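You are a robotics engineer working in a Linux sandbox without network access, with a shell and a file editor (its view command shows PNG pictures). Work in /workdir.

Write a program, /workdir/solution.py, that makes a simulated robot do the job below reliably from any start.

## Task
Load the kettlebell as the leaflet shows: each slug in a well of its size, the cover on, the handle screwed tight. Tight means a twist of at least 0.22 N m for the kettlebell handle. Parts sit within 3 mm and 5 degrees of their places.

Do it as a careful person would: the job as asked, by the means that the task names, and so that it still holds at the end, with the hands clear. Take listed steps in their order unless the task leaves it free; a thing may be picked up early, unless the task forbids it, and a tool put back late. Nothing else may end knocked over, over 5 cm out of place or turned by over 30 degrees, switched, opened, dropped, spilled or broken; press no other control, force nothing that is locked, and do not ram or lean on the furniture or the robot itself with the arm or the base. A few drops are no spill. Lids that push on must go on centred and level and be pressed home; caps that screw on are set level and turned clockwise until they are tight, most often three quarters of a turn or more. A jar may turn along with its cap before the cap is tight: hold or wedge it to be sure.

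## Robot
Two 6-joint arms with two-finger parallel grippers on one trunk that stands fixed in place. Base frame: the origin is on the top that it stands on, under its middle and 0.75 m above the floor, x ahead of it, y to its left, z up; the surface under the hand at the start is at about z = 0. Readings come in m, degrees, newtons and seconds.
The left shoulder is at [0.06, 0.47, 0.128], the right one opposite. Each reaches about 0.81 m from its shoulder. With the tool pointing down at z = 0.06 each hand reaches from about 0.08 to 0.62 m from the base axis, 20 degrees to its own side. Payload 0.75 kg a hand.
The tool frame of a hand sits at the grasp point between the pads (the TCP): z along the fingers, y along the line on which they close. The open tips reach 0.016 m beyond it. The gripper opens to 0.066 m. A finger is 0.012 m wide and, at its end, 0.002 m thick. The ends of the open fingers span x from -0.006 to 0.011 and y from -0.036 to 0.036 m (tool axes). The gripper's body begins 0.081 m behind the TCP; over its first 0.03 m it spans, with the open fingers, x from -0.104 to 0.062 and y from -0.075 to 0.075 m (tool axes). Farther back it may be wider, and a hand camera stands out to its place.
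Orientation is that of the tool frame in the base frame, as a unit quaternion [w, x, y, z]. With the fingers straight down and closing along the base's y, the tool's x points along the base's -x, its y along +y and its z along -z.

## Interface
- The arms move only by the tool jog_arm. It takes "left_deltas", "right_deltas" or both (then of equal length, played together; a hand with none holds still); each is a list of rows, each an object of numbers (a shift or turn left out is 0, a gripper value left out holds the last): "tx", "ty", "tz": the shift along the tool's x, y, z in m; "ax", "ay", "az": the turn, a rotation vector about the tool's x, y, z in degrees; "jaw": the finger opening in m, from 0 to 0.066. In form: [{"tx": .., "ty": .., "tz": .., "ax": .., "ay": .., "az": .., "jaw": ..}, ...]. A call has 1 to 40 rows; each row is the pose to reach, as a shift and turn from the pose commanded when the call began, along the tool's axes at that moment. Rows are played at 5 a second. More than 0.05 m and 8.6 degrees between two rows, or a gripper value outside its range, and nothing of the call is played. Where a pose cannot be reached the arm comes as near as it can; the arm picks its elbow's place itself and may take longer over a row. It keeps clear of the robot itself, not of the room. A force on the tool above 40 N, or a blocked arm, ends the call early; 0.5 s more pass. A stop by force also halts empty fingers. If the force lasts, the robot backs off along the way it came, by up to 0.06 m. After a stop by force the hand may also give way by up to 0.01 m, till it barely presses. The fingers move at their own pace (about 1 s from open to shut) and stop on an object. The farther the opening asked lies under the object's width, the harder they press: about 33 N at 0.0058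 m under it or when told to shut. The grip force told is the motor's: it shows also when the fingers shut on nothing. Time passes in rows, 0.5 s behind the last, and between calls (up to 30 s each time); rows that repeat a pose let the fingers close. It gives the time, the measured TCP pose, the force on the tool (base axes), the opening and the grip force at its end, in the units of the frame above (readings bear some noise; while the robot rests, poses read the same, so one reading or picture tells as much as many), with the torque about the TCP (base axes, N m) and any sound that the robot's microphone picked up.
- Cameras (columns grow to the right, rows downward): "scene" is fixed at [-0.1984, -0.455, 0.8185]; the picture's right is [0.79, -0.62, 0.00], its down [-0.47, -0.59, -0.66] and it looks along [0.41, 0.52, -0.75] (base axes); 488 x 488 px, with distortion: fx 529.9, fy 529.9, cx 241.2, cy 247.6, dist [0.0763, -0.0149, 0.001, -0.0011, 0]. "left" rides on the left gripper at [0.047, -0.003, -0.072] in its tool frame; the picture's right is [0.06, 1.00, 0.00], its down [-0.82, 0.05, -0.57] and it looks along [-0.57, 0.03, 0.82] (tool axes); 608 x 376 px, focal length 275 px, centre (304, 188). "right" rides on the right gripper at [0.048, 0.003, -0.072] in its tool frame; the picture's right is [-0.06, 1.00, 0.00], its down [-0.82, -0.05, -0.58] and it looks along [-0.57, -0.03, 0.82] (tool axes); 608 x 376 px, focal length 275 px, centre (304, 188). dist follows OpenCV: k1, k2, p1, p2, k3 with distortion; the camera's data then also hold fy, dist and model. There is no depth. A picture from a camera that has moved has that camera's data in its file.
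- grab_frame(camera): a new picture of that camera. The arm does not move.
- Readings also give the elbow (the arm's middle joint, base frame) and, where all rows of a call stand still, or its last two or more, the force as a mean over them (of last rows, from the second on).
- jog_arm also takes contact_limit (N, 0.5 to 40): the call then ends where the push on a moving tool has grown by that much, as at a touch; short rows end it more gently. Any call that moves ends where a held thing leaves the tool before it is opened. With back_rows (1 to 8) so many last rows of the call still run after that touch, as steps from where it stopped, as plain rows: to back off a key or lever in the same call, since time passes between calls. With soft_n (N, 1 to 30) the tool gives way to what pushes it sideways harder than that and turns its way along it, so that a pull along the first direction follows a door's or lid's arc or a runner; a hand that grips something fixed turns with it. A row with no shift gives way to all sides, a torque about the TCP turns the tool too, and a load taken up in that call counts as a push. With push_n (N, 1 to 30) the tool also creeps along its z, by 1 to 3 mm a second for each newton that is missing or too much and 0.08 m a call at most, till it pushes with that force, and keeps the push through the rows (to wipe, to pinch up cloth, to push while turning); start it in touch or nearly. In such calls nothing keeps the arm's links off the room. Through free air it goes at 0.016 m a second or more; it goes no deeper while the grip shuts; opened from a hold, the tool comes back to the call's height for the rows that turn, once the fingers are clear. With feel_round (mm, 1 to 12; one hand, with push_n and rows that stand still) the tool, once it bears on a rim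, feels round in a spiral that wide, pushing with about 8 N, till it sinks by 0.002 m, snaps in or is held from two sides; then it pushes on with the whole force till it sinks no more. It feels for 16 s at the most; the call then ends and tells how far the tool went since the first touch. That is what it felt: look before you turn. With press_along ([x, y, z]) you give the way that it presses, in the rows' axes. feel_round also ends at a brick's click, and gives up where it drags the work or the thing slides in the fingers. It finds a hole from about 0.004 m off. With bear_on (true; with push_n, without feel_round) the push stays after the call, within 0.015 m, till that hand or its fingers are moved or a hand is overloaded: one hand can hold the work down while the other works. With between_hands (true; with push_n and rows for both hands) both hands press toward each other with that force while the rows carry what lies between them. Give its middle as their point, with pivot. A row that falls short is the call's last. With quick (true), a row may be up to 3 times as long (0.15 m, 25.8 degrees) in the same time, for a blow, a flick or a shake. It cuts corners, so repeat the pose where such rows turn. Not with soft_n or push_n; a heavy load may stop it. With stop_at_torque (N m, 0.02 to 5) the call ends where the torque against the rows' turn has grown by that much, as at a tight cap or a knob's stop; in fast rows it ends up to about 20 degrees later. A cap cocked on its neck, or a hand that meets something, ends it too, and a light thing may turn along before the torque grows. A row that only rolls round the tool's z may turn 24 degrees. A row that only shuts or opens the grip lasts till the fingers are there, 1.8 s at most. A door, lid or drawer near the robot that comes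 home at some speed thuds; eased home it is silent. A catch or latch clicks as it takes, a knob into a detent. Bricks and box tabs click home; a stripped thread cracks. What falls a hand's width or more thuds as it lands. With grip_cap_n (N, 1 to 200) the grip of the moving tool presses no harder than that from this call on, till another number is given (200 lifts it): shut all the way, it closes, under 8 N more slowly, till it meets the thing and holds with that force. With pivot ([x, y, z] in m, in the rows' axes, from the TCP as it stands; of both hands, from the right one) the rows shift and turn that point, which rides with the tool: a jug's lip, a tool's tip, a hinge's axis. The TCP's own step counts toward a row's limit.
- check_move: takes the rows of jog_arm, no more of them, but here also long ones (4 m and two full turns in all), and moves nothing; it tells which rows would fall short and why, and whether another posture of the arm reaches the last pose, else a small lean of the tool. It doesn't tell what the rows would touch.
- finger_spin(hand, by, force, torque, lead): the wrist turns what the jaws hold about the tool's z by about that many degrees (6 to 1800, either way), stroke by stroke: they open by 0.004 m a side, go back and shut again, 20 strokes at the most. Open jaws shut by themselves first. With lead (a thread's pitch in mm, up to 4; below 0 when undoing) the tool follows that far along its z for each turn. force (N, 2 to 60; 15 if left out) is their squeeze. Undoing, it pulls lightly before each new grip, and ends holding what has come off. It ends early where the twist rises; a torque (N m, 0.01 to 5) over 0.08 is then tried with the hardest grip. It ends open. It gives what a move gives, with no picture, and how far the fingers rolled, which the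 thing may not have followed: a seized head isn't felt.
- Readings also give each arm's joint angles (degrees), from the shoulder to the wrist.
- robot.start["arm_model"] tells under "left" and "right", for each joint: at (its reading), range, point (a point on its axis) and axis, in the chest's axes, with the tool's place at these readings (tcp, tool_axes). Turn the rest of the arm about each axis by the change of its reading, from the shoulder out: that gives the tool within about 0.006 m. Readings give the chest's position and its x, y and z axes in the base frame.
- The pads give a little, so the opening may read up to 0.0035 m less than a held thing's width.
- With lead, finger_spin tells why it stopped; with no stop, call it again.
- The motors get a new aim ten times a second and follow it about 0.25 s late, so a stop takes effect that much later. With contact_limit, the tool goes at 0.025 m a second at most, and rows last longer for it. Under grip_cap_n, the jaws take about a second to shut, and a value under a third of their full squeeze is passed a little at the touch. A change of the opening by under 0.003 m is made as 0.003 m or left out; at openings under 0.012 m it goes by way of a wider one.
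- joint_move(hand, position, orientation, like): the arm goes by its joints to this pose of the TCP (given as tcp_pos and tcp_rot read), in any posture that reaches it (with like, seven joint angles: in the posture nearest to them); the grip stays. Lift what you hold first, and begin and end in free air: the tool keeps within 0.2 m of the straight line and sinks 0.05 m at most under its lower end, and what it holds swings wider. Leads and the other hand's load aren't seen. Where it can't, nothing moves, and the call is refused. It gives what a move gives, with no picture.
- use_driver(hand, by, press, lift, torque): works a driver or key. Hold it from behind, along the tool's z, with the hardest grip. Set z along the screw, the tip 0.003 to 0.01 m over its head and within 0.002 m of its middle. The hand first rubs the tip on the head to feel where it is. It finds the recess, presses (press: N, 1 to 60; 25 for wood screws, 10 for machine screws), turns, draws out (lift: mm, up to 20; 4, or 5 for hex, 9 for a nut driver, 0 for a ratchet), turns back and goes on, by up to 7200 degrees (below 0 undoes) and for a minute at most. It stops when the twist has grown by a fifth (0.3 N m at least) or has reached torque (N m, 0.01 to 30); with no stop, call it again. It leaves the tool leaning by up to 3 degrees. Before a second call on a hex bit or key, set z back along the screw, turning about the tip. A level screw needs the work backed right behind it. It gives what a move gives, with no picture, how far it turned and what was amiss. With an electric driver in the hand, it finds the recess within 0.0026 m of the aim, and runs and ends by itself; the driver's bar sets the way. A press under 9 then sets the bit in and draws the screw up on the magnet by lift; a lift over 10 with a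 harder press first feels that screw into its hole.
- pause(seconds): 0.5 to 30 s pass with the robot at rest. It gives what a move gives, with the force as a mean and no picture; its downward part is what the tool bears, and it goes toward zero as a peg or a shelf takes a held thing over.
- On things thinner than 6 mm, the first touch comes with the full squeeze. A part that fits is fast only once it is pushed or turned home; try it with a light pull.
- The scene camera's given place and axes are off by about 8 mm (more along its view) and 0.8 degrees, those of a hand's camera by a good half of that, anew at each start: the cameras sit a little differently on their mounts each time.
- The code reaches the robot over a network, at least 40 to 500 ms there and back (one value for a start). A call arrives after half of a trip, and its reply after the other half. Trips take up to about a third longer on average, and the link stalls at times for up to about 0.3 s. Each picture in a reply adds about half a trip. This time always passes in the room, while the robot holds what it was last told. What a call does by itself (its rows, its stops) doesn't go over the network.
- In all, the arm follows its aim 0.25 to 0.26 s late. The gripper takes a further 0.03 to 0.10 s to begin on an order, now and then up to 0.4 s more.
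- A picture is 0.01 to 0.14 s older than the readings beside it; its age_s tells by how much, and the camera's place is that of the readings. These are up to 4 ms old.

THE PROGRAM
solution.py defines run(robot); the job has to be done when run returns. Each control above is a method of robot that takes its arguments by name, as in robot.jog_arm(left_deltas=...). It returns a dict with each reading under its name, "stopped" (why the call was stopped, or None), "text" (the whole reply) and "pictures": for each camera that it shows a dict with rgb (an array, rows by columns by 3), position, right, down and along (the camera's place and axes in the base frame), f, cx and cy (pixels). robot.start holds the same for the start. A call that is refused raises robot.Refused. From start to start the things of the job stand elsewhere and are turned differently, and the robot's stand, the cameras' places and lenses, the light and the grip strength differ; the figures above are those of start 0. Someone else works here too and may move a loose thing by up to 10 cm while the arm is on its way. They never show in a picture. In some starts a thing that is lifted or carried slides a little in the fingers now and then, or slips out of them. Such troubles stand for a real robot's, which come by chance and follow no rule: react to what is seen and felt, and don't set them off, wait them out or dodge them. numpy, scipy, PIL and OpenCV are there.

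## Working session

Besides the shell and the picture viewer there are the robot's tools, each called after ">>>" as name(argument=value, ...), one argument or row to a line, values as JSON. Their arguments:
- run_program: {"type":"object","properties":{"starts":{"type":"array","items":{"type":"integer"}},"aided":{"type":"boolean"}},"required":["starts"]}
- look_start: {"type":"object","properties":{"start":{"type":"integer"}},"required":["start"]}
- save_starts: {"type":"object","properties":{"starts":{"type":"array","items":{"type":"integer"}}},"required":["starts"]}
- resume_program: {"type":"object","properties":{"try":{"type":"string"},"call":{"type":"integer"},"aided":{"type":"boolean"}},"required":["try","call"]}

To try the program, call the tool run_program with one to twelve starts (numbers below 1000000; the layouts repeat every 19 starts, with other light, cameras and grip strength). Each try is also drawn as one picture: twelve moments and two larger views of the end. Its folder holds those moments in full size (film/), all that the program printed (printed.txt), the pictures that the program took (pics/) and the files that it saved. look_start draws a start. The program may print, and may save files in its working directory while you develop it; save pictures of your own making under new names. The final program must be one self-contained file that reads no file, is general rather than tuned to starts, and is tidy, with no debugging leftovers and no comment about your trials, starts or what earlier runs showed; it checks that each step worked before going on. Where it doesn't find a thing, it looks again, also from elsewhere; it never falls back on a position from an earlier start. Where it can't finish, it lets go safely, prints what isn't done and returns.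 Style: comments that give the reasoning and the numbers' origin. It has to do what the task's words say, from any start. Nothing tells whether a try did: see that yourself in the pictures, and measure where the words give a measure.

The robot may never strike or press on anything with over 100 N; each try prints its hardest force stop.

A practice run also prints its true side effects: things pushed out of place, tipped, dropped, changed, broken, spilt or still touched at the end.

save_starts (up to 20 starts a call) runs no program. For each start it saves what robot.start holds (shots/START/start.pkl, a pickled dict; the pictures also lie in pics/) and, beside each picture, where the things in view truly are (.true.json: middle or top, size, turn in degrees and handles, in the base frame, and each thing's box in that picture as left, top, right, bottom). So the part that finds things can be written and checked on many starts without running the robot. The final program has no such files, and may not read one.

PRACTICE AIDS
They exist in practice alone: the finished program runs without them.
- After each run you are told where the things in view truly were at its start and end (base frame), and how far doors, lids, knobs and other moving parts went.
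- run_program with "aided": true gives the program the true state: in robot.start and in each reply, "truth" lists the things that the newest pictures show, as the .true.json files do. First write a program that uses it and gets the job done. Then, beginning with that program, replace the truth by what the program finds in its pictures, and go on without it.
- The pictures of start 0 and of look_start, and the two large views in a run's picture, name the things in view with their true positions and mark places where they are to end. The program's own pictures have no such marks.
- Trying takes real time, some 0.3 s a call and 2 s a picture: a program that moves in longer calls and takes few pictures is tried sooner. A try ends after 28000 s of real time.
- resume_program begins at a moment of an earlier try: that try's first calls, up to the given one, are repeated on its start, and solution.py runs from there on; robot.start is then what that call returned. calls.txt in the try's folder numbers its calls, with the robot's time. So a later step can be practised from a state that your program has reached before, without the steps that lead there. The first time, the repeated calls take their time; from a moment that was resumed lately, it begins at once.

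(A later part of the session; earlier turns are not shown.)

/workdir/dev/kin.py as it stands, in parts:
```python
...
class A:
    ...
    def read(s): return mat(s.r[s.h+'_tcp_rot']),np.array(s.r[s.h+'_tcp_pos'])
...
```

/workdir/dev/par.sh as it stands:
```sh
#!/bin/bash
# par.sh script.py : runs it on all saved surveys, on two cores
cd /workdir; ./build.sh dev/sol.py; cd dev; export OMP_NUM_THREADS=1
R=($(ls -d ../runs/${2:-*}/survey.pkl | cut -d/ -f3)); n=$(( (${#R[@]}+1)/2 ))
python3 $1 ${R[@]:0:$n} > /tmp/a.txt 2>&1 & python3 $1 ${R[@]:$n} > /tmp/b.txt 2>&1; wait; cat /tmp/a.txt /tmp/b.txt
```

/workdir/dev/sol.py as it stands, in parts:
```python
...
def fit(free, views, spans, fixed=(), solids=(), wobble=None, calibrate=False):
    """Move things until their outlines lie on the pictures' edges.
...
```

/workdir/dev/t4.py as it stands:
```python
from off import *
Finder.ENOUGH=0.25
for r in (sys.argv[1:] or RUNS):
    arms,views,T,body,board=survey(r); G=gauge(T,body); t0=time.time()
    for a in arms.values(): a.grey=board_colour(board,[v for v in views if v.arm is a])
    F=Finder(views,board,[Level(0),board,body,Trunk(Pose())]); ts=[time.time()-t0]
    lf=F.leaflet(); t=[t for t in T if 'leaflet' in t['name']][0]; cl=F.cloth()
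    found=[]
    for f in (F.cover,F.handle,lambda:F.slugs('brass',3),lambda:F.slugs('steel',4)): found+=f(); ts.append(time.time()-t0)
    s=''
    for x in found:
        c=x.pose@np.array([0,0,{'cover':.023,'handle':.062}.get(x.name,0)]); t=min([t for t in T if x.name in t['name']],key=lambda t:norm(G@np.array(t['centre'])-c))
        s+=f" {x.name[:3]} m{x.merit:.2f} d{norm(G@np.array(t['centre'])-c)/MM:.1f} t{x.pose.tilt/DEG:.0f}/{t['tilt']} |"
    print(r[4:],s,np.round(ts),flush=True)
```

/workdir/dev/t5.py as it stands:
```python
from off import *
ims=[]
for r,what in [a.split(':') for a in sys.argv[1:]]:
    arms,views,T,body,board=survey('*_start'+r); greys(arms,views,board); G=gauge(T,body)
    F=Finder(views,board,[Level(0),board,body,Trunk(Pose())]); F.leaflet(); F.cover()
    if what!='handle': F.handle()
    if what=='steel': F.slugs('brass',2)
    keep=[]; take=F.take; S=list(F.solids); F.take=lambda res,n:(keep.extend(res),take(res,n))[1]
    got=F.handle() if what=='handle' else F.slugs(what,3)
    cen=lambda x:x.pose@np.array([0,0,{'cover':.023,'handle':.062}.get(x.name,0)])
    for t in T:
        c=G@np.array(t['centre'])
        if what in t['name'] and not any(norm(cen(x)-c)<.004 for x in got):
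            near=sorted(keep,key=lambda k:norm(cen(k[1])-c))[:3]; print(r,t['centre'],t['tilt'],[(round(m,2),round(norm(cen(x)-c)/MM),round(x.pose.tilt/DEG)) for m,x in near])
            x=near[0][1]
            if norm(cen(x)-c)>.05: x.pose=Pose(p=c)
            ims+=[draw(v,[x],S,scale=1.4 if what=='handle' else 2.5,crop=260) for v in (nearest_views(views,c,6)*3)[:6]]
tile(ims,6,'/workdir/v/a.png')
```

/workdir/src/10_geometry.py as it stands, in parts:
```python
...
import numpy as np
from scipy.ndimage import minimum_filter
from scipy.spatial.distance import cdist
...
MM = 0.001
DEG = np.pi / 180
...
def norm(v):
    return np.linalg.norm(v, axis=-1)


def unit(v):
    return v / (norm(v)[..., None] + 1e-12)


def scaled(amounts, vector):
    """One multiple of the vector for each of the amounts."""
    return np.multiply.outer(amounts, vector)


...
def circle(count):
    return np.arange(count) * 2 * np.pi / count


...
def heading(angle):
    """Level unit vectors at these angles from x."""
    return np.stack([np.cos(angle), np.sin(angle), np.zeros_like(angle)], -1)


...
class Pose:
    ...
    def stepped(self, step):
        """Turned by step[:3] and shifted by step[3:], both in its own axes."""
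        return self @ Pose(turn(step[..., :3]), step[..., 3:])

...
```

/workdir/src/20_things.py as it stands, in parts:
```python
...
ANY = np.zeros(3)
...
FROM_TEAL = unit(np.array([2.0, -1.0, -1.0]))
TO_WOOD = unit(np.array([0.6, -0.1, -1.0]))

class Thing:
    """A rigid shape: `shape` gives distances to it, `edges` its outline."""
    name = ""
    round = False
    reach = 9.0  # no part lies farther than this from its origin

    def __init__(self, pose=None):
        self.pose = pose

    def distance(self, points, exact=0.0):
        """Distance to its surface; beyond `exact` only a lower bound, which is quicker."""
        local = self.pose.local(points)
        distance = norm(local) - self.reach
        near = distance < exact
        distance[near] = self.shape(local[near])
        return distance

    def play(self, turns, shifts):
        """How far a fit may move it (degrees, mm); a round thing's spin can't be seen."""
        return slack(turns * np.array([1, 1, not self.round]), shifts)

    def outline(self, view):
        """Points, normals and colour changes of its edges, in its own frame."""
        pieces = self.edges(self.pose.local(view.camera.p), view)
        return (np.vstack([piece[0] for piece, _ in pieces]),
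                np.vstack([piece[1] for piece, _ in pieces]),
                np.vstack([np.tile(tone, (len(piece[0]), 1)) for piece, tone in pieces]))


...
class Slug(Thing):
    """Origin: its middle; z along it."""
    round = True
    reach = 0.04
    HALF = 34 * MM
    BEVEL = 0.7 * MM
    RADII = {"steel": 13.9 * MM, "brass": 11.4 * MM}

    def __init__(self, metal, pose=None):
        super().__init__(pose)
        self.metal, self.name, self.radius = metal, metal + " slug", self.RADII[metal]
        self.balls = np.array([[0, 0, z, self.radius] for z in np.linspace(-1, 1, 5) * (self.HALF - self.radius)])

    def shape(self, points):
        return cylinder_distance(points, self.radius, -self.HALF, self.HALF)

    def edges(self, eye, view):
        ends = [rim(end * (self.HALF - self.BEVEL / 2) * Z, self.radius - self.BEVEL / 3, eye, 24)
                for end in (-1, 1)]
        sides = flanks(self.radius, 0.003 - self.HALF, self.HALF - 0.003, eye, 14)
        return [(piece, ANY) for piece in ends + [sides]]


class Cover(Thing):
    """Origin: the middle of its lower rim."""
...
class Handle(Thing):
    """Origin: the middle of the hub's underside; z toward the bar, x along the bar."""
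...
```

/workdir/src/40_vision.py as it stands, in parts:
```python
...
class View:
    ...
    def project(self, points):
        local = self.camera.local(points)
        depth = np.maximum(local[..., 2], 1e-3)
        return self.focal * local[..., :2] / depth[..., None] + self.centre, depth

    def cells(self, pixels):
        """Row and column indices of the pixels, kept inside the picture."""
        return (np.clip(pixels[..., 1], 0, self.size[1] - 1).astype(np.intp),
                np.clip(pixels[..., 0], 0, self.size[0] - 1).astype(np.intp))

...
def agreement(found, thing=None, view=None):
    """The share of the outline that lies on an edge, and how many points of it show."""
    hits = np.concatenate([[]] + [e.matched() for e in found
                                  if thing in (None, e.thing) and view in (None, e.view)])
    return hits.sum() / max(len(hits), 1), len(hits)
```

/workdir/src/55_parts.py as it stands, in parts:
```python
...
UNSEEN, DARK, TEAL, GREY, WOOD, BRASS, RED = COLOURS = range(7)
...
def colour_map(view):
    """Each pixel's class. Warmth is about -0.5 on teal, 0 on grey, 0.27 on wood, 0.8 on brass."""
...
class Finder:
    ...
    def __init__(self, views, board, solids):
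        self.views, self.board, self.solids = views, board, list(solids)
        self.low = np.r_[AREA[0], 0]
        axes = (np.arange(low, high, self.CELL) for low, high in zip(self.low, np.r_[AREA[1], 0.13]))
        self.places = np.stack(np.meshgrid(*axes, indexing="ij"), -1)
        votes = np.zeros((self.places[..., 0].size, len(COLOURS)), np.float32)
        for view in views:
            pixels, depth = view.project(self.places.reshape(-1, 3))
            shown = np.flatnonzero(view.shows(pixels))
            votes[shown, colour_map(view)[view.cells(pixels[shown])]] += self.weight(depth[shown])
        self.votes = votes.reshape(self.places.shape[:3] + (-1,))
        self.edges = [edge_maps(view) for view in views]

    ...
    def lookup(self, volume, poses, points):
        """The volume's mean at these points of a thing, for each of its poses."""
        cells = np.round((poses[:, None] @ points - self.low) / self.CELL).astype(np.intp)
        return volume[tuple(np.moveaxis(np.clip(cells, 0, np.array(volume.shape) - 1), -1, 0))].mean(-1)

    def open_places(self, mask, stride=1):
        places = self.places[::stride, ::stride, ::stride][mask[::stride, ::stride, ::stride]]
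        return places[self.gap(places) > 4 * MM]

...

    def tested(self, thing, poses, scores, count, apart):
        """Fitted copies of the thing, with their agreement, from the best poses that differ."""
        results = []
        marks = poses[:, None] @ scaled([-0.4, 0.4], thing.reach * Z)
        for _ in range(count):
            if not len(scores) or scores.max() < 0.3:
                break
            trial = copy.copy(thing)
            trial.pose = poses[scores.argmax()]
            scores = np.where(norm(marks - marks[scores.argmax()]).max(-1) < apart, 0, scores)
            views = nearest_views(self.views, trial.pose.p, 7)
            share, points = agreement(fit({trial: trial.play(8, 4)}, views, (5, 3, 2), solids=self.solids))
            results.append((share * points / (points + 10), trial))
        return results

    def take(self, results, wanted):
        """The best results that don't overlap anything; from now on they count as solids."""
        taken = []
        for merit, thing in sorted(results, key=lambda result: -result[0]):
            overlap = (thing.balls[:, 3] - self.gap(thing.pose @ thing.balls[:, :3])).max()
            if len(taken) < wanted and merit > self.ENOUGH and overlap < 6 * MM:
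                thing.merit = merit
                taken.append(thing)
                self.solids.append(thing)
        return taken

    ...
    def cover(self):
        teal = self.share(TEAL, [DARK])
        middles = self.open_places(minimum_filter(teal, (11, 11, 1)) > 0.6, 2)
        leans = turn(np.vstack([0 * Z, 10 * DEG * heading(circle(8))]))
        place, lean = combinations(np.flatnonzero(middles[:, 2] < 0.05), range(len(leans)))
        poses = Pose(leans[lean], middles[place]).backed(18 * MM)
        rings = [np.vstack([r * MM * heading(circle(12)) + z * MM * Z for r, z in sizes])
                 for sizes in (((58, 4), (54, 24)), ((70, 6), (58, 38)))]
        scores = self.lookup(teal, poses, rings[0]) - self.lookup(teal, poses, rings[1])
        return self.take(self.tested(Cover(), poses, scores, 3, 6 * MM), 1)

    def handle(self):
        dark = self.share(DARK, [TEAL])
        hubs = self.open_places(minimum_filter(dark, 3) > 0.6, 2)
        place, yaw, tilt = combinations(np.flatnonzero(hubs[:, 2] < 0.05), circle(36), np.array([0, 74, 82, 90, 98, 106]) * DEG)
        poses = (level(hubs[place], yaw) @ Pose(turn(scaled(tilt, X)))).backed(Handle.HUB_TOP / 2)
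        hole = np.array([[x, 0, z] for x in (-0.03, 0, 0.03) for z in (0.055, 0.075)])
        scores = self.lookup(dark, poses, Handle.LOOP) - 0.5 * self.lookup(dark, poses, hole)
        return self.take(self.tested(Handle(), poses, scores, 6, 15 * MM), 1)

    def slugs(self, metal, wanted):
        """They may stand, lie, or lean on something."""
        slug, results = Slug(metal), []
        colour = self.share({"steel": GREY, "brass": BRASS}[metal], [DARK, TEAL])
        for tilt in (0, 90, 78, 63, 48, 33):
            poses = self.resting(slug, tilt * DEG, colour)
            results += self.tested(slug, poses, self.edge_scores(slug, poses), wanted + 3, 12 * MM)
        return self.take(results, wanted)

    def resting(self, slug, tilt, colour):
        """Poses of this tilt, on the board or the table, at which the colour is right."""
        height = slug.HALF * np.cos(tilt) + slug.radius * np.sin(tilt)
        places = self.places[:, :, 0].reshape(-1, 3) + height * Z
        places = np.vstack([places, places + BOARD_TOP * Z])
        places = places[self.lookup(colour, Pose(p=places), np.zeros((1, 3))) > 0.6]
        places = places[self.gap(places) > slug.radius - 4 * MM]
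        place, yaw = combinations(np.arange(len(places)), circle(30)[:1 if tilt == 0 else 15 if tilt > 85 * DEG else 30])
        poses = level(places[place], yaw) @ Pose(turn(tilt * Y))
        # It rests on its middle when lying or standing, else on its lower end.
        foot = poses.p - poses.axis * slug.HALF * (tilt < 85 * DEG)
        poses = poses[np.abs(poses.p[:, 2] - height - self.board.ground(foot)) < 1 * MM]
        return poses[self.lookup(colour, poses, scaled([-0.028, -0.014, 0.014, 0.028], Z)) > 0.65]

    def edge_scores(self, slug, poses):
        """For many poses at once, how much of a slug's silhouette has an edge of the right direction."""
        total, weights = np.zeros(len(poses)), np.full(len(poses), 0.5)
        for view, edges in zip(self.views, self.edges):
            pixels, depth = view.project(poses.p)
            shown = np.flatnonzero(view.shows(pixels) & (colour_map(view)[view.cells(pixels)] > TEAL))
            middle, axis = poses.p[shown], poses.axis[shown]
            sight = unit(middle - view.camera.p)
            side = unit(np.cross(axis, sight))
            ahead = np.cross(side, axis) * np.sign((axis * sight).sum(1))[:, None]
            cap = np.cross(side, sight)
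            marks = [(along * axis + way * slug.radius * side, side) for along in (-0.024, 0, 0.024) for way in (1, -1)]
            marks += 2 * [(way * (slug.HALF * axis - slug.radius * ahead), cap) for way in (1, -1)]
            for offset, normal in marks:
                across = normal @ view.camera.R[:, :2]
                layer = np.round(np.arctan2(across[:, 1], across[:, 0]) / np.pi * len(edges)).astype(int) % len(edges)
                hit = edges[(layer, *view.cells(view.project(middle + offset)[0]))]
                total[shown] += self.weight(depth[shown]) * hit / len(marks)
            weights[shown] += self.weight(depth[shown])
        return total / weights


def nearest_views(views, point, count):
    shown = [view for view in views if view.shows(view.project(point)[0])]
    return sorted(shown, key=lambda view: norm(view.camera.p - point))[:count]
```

View /workdir/v/a.png

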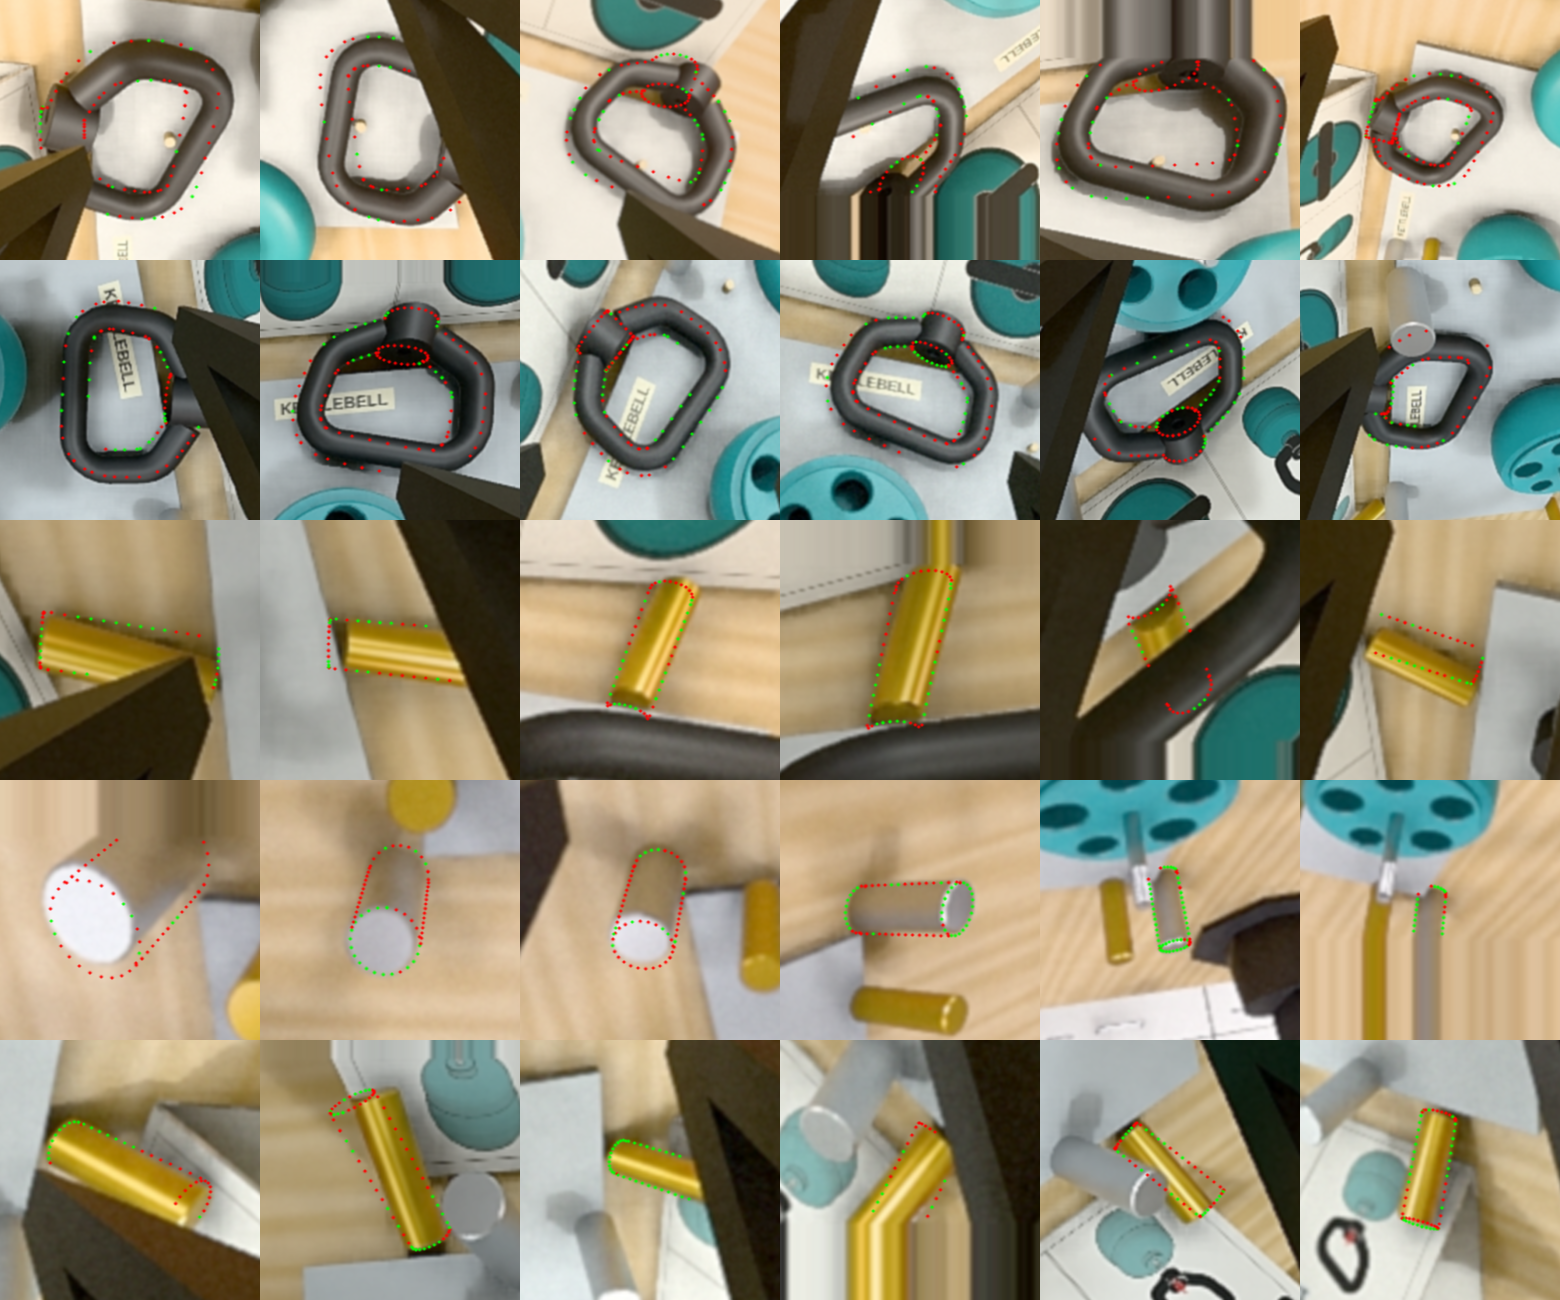

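```bash
cd /workdir && python3 - <<'E'
p='src/55_parts.py'; s=open(p).read()
s=s.replace('''        for view in views:
            pixels, depth = view.project(self.places''','''        self.colours = [colour_map(view) for view in views]
        for view, colours in zip(views, self.colours):
            pixels, depth = view.project(self.places''').replace("votes[shown, colour_map(view)[","votes[shown, colours[")
s=s.replace("for view, edges in zip(self.views, self.edges):","for view, colours, edges in zip(self.views, self.colours, self.edges):").replace("(colour_map(view)[view.cells(pixels)] > TEAL)","(colours[view.cells(pixels)] > TEAL)")
a=s.index('        cells = np.round((poses'); b=s.index('    def open_places')
s=s[:a]+'''        cells = (poses[:, None] @ points - self.low) / self.CELL
        return map_coordinates(volume, np.moveaxis(cells, -1, 0), order=1, mode="nearest").mean(-1)

'''+s[b:]
a=s.index('    def tested'); b=s.index('    def take')
s=s[:a]+'''    def tested(self, thing, poses, score, count, apart):
        """Fitted copies of the thing, each with its merit, from the best poses that differ."""
        results, scores = [], score(poses)
        marks = poses[:, None] @ scaled([-0.4, 0.4], thing.reach * Z)
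        nudges = np.random.default_rng(0).normal(size=(200, 6)) * np.linspace(0, 1, 200)[:, None] ** 0.5
        for _ in range(count):
            if not len(scores) or scores.max() < 0.25:
                break
            trial = copy.copy(thing)
            trial.pose = poses[scores.argmax()]
            scores = np.where(norm(marks - marks[scores.argmax()]).max(-1) < apart, 0, scores)
            # The grid is coarse; climbing the score first gets the edge fit near enough.
            for size in (1, 0.7, 0.5, 0.3):
                steps = size * nudges * thing.play(6, 3)
                trial.pose = trial.pose.stepped(steps[np.argsort(-score(trial.pose.stepped(steps)))[:8]].mean(0))
            views = nearest_views(self.views, trial.pose.p, 8)
            share, points = agreement(fit({trial: trial.play(8, 4)}, views, (5, 4, 3, 2), solids=self.solids))
            results.append((share * points / (points + 10), trial))
        return results

'''+s[b:]
s=s.replace('''        scores = self.lookup(teal, poses, rings[0]) - self.lookup(teal, poses, rings[1])
        return self.take(self.tested(Cover(), poses, scores, 3, 6 * MM), 1)''','''
        def score(poses):
            return self.lookup(teal, poses, rings[0]) - self.lookup(teal, poses, rings[1])

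        return self.take(self.tested(Cover(), poses, score, 3, 6 * MM), 1)''')
s=s.replace('''        scores = self.lookup(dark, poses, Handle.LOOP) - 0.5 * self.lookup(dark, poses, hole)
        return self.take(self.tested(Handle(), poses, scores, 6, 15 * MM), 1)''','''        cored = gaussian_filter(dark, 1.5)  # greatest along the tube's middle

        def score(poses):
            return self.lookup(cored, poses, Handle.LOOP) - 0.5 * self.lookup(dark, poses, hole)

        return self.take(self.tested(Handle(), poses, score, 6, 15 * MM), 1)''')
a=s.index('        slug, results = Slug(metal), []'); b=s.index('    def resting')
s=s[:a]+'''        slug, results = Slug(metal), []
        if metal == "brass":
            colour = self.share(BRASS, [DARK, TEAL])
        else:  # on the table, steel mirrors the wood
            colour = self.share(GREY, [DARK, TEAL]) + 0.5 * self.share(WOOD, [DARK, TEAL])
        inside = np.vstack([0.7 * slug.radius * heading(circle(4)) + z * Z for z in (-0.03, 0, 0.03)])

        def score(poses):
            return self.edge_scores(slug, poses) * self.lookup(colour, poses, inside)

        for tilt in (0, 90, 78, 63, 48, 33):
            results += self.tested(slug, self.resting(slug, tilt * DEG, colour), score, wanted + 3, 12 * MM)
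        return self.take(results, wanted)

'''+s[b:]
s=s.replace("np.zeros((1, 3))) > 0.6]","scaled([0, slug.HALF * np.cos(tilt)], Z)) > 0.56]").replace("0.014, 0.028], Z)) > 0.65]","0.014, 0.028], Z)) > 0.56]")
open(p,'w').write(s)
p='src/10_geometry.py'; s=open(p).read()
s=s.replace("import minimum_filter","import gaussian_filter, map_coordinates, minimum_filter"); open(p,'w').write(s)
p='src/20_things.py'; s=open(p).read()
s=s.replace("TO_WOOD = ","FROM_BRASS = unit(np.array([-0.35, -0.1, 1.0]))\nTO_WOOD = ").replace("return [(piece, ANY) for piece in ends + [sides]]",'return [(piece, FROM_BRASS if self.metal == "brass" else ANY) for piece in ends + [sides]]'); open(p,'w').write(s)
E
dev/par.sh t4.py
```

```text
start20  cov m0.89 d1.2 t0/0 | han m0.75 d0.8 t96/96 | bra m0.77 d0.7 t0/0 | bra m0.58 d1.6 t0/0 | ste m0.77 d1.2 t0/0 | ste m0.75 d1.0 t1/0 | ste m0.70 d2.6 t89/90 | ste m0.35 d71.3 t91/0 | [ 2.  3.  5.  6. 25.]
start23  cov m0.85 d1.4 t0/0 | han m0.29 d6.5 t1/0 | bra m0.85 d1.0 t0/0 | bra m0.46 d1.3 t92/90 | ste m0.76 d1.0 t1/0 | ste m0.65 d0.3 t0/0 | ste m0.57 d2.6 t91/90 | ste m0.28 d65.9 t91/0 | [ 2.  3.  5.  9. 28.]
start24  cov m0.79 d1.5 t0/0 | han m0.72 d1.7 t0/0 | bra m0.81 d1.6 t1/0 | bra m0.65 d2.4 t1/0 | bra m0.30 d255.4 t69/0 | ste m0.75 d2.7 t0/0 | ste m0.70 d3.7 t1/0 | ste m0.54 d1.4 t91/90 | ste m0.31 d53.5 t82/0 | [ 2.  3.  4.  6. 20.]
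start26  cov m0.89 d0.8 t10/10 | han m0.68 d1.2 t96/96 | bra m0.80 d1.0 t0/0 | bra m0.69 d2.3 t91/90 | ste m0.75 d1.6 t0/0 | ste m0.74 d1.9 t0/0 | ste m0.72 d2.5 t88/90 | [ 2.  2.  5.  7. 22.]
start30  cov m0.86 d1.8 t9/9 | han m0.33 d4.9 t96/93 | bra m0.66 d0.7 t1/0 | bra m0.58 d3.0 t90/90 | ste m0.82 d1.0 t0/0 | ste m0.81 d0.8 t0/0 | ste m0.73 d1.3 t0/0 | ste m0.32 d25.2 t3/0 | [ 2.  3.  5.  8. 22.]
start31  cov m0.90 d0.7 t0/0 | han m0.66 d0.9 t101/102 | bra m0.74 d1.3 t0/0 | bra m0.71 d1.1 t0/0 | ste m0.86 d1.0 t1/0 | ste m0.81 d1.9 t0/0 | ste m0.64 d2.3 t88/90 | [ 3.  3.  6.  8. 25.]
start32  cov m0.89 d2.7 t8/9 | han m0.74 d2.2 t0/0 | bra m0.83 d0.3 t0/0 | bra m0.67 d2.4 t89/90 | ste m0.85 d0.5 t0/0 | ste m0.82 d1.9 t0/0 | ste m0.71 d1.7 t91/90 | ste m0.36 d143.8 t87/0 | [ 2.  3.  6.  8. 26.]
start33  cov m0.88 d1.7 t1/0 | han m0.74 d1.0 t90/90 | bra m0.66 d1.8 t0/0 | bra m0.58 d1.6 t48/48 | ste m0.80 d1.0 t0/0 | ste m0.80 d1.4 t0/0 | ste m0.78 d1.2 t1/0 | ste m0.35 d140.8 t88/0 | [ 2.  2.  5.  8. 25.]
start34  cov m0.87 d0.7 t0/0 | han m0.70 d1.5 t0/0 | bra m0.71 d1.2 t46/46 | bra m0.62 d2.1 t91/90 | ste m0.88 d1.1 t0/0 | ste m0.84 d1.8 t0/0 | ste m0.79 d1.6 t0/0 | ste m0.25 d26.4 t5/0 | [ 2.  2.  4.  7. 24.]
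start37  cov m0.81 d0.8 t0/0 | han m0.69 d2.0 t96/96 | bra m0.68 d0.7 t0/0 | bra m0.65 d0.7 t1/0 | ste m0.74 d0.3 t0/0 | ste m0.74 d1.2 t0/0 | ste m0.73 d0.4 t0/0 | ste m0.29 d57.9 t90/0 | [ 2.  2.  4.  6. 23.]
```

```bash
cd /workdir/dev; OMP_NUM_THREADS=1 python3 t5.py 23:handle 30:handle
```

```text
23 [0.3, -0.135, 0.074] 0 [(np.float64(0.29), 6, 1), (np.float64(0.1), 384, 2), (np.float64(0.09), 447, 94)]
30 [0.451, 0.06, 0.031] 93 [(np.float64(0.33), 5, 96), (np.float64(0.28), 5, 86), (np.float64(0.22), 7, 92)]
```

View /workdir/v/a.png

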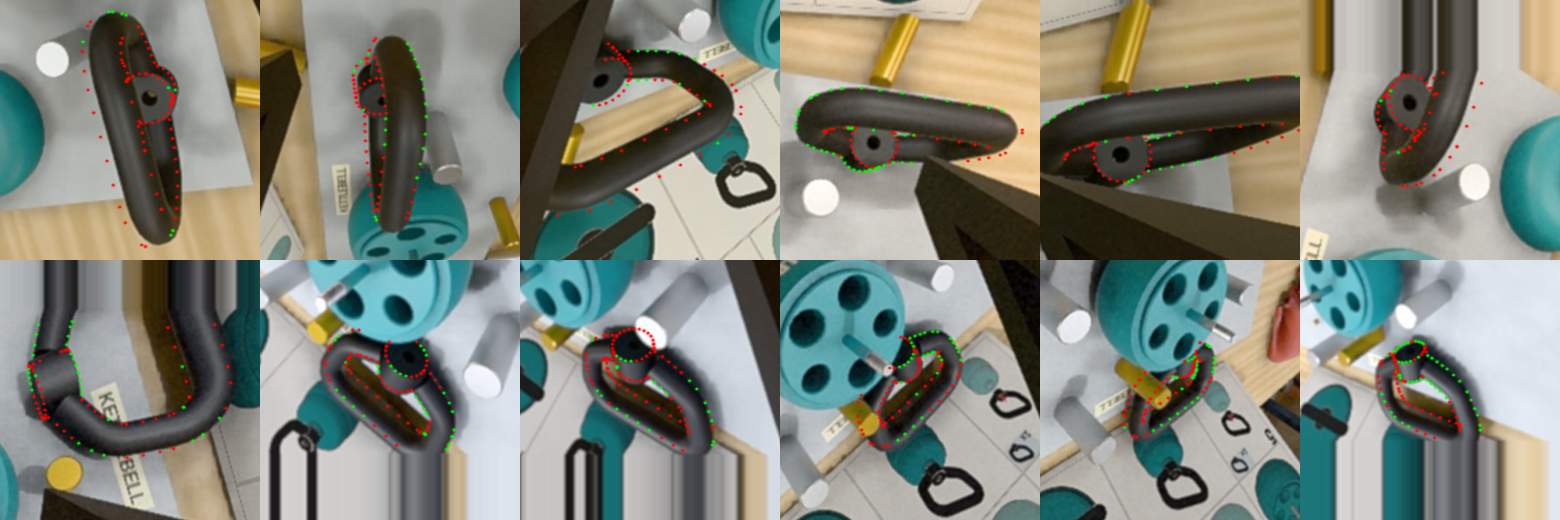

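```bash
cd /workdir && python3 - <<'E'
p='src/55_parts.py'; s=open(p).read()
s=s.replace("views, (5, 4, 3, 2), solids=self.solids))","views, trial.spans, solids=self.solids))")
s=s.replace("for tilt in (0, 90, 78, 63, 48, 33):\n            results += self.tested(slug, self.resting(slug, tilt * DEG, colour), score, wanted + 3, 12 * MM)","for tilt, count in ((0, wanted + 3), (90, wanted + 3), (78, 2), (63, 2), (48, 2), (33, 2)):\n            results += self.tested(slug, self.resting(slug, tilt * DEG, colour), score, count, 12 * MM)")
open(p,'w').write(s)
p='src/20_things.py'; s=open(p).read()
s=s.replace('''    round = False
''','''    round = False
    spans = (12, 9, 7, 5, 4, 3, 2)  # pixels within which its edges are sought, round by round
''').replace('''    reach = 0.04
''','''    reach = 0.04
    spans = (5, 4, 3, 2)
''')
open(p,'w').write(s)
E
dev/par.sh t4.py | cut -c1-70
```

```text
start20  cov m0.89 d1.2 t0/0 | han m0.73 d0.8 t96/96 | bra m0.77 d0.7 
start23  cov m0.85 d1.3 t0/0 | han m0.56 d1.2 t0/0 | bra m0.84 d0.9 t0
start24  cov m0.79 d1.5 t0/0 | han m0.73 d1.7 t1/0 | bra m0.80 d1.6 t1
start26  cov m0.89 d0.8 t10/10 | han m0.68 d1.2 t96/96 | bra m0.80 d1.
start30  cov m0.86 d1.8 t9/9 | han m0.56 d1.6 t93/93 | bra m0.66 d0.7 
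start31  cov m0.90 d0.7 t0/0 | han m0.66 d0.8 t101/102 | bra m0.74 d1.
start32  cov m0.89 d2.7 t8/9 | han m0.73 d2.2 t0/0 | bra m0.81 d0.2 t0
start33  cov m0.88 d1.7 t0/0 | han m0.74 d1.0 t90/90 | bra m0.66 d1.8 
start34  cov m0.87 d0.7 t0/0 | han m0.70 d1.5 t0/0 | bra m0.70 d1.5 t4
start37  cov m0.81 d0.8 t0/0 | han m0.69 d2.0 t96/96 | bra m0.68 d0.7 
```

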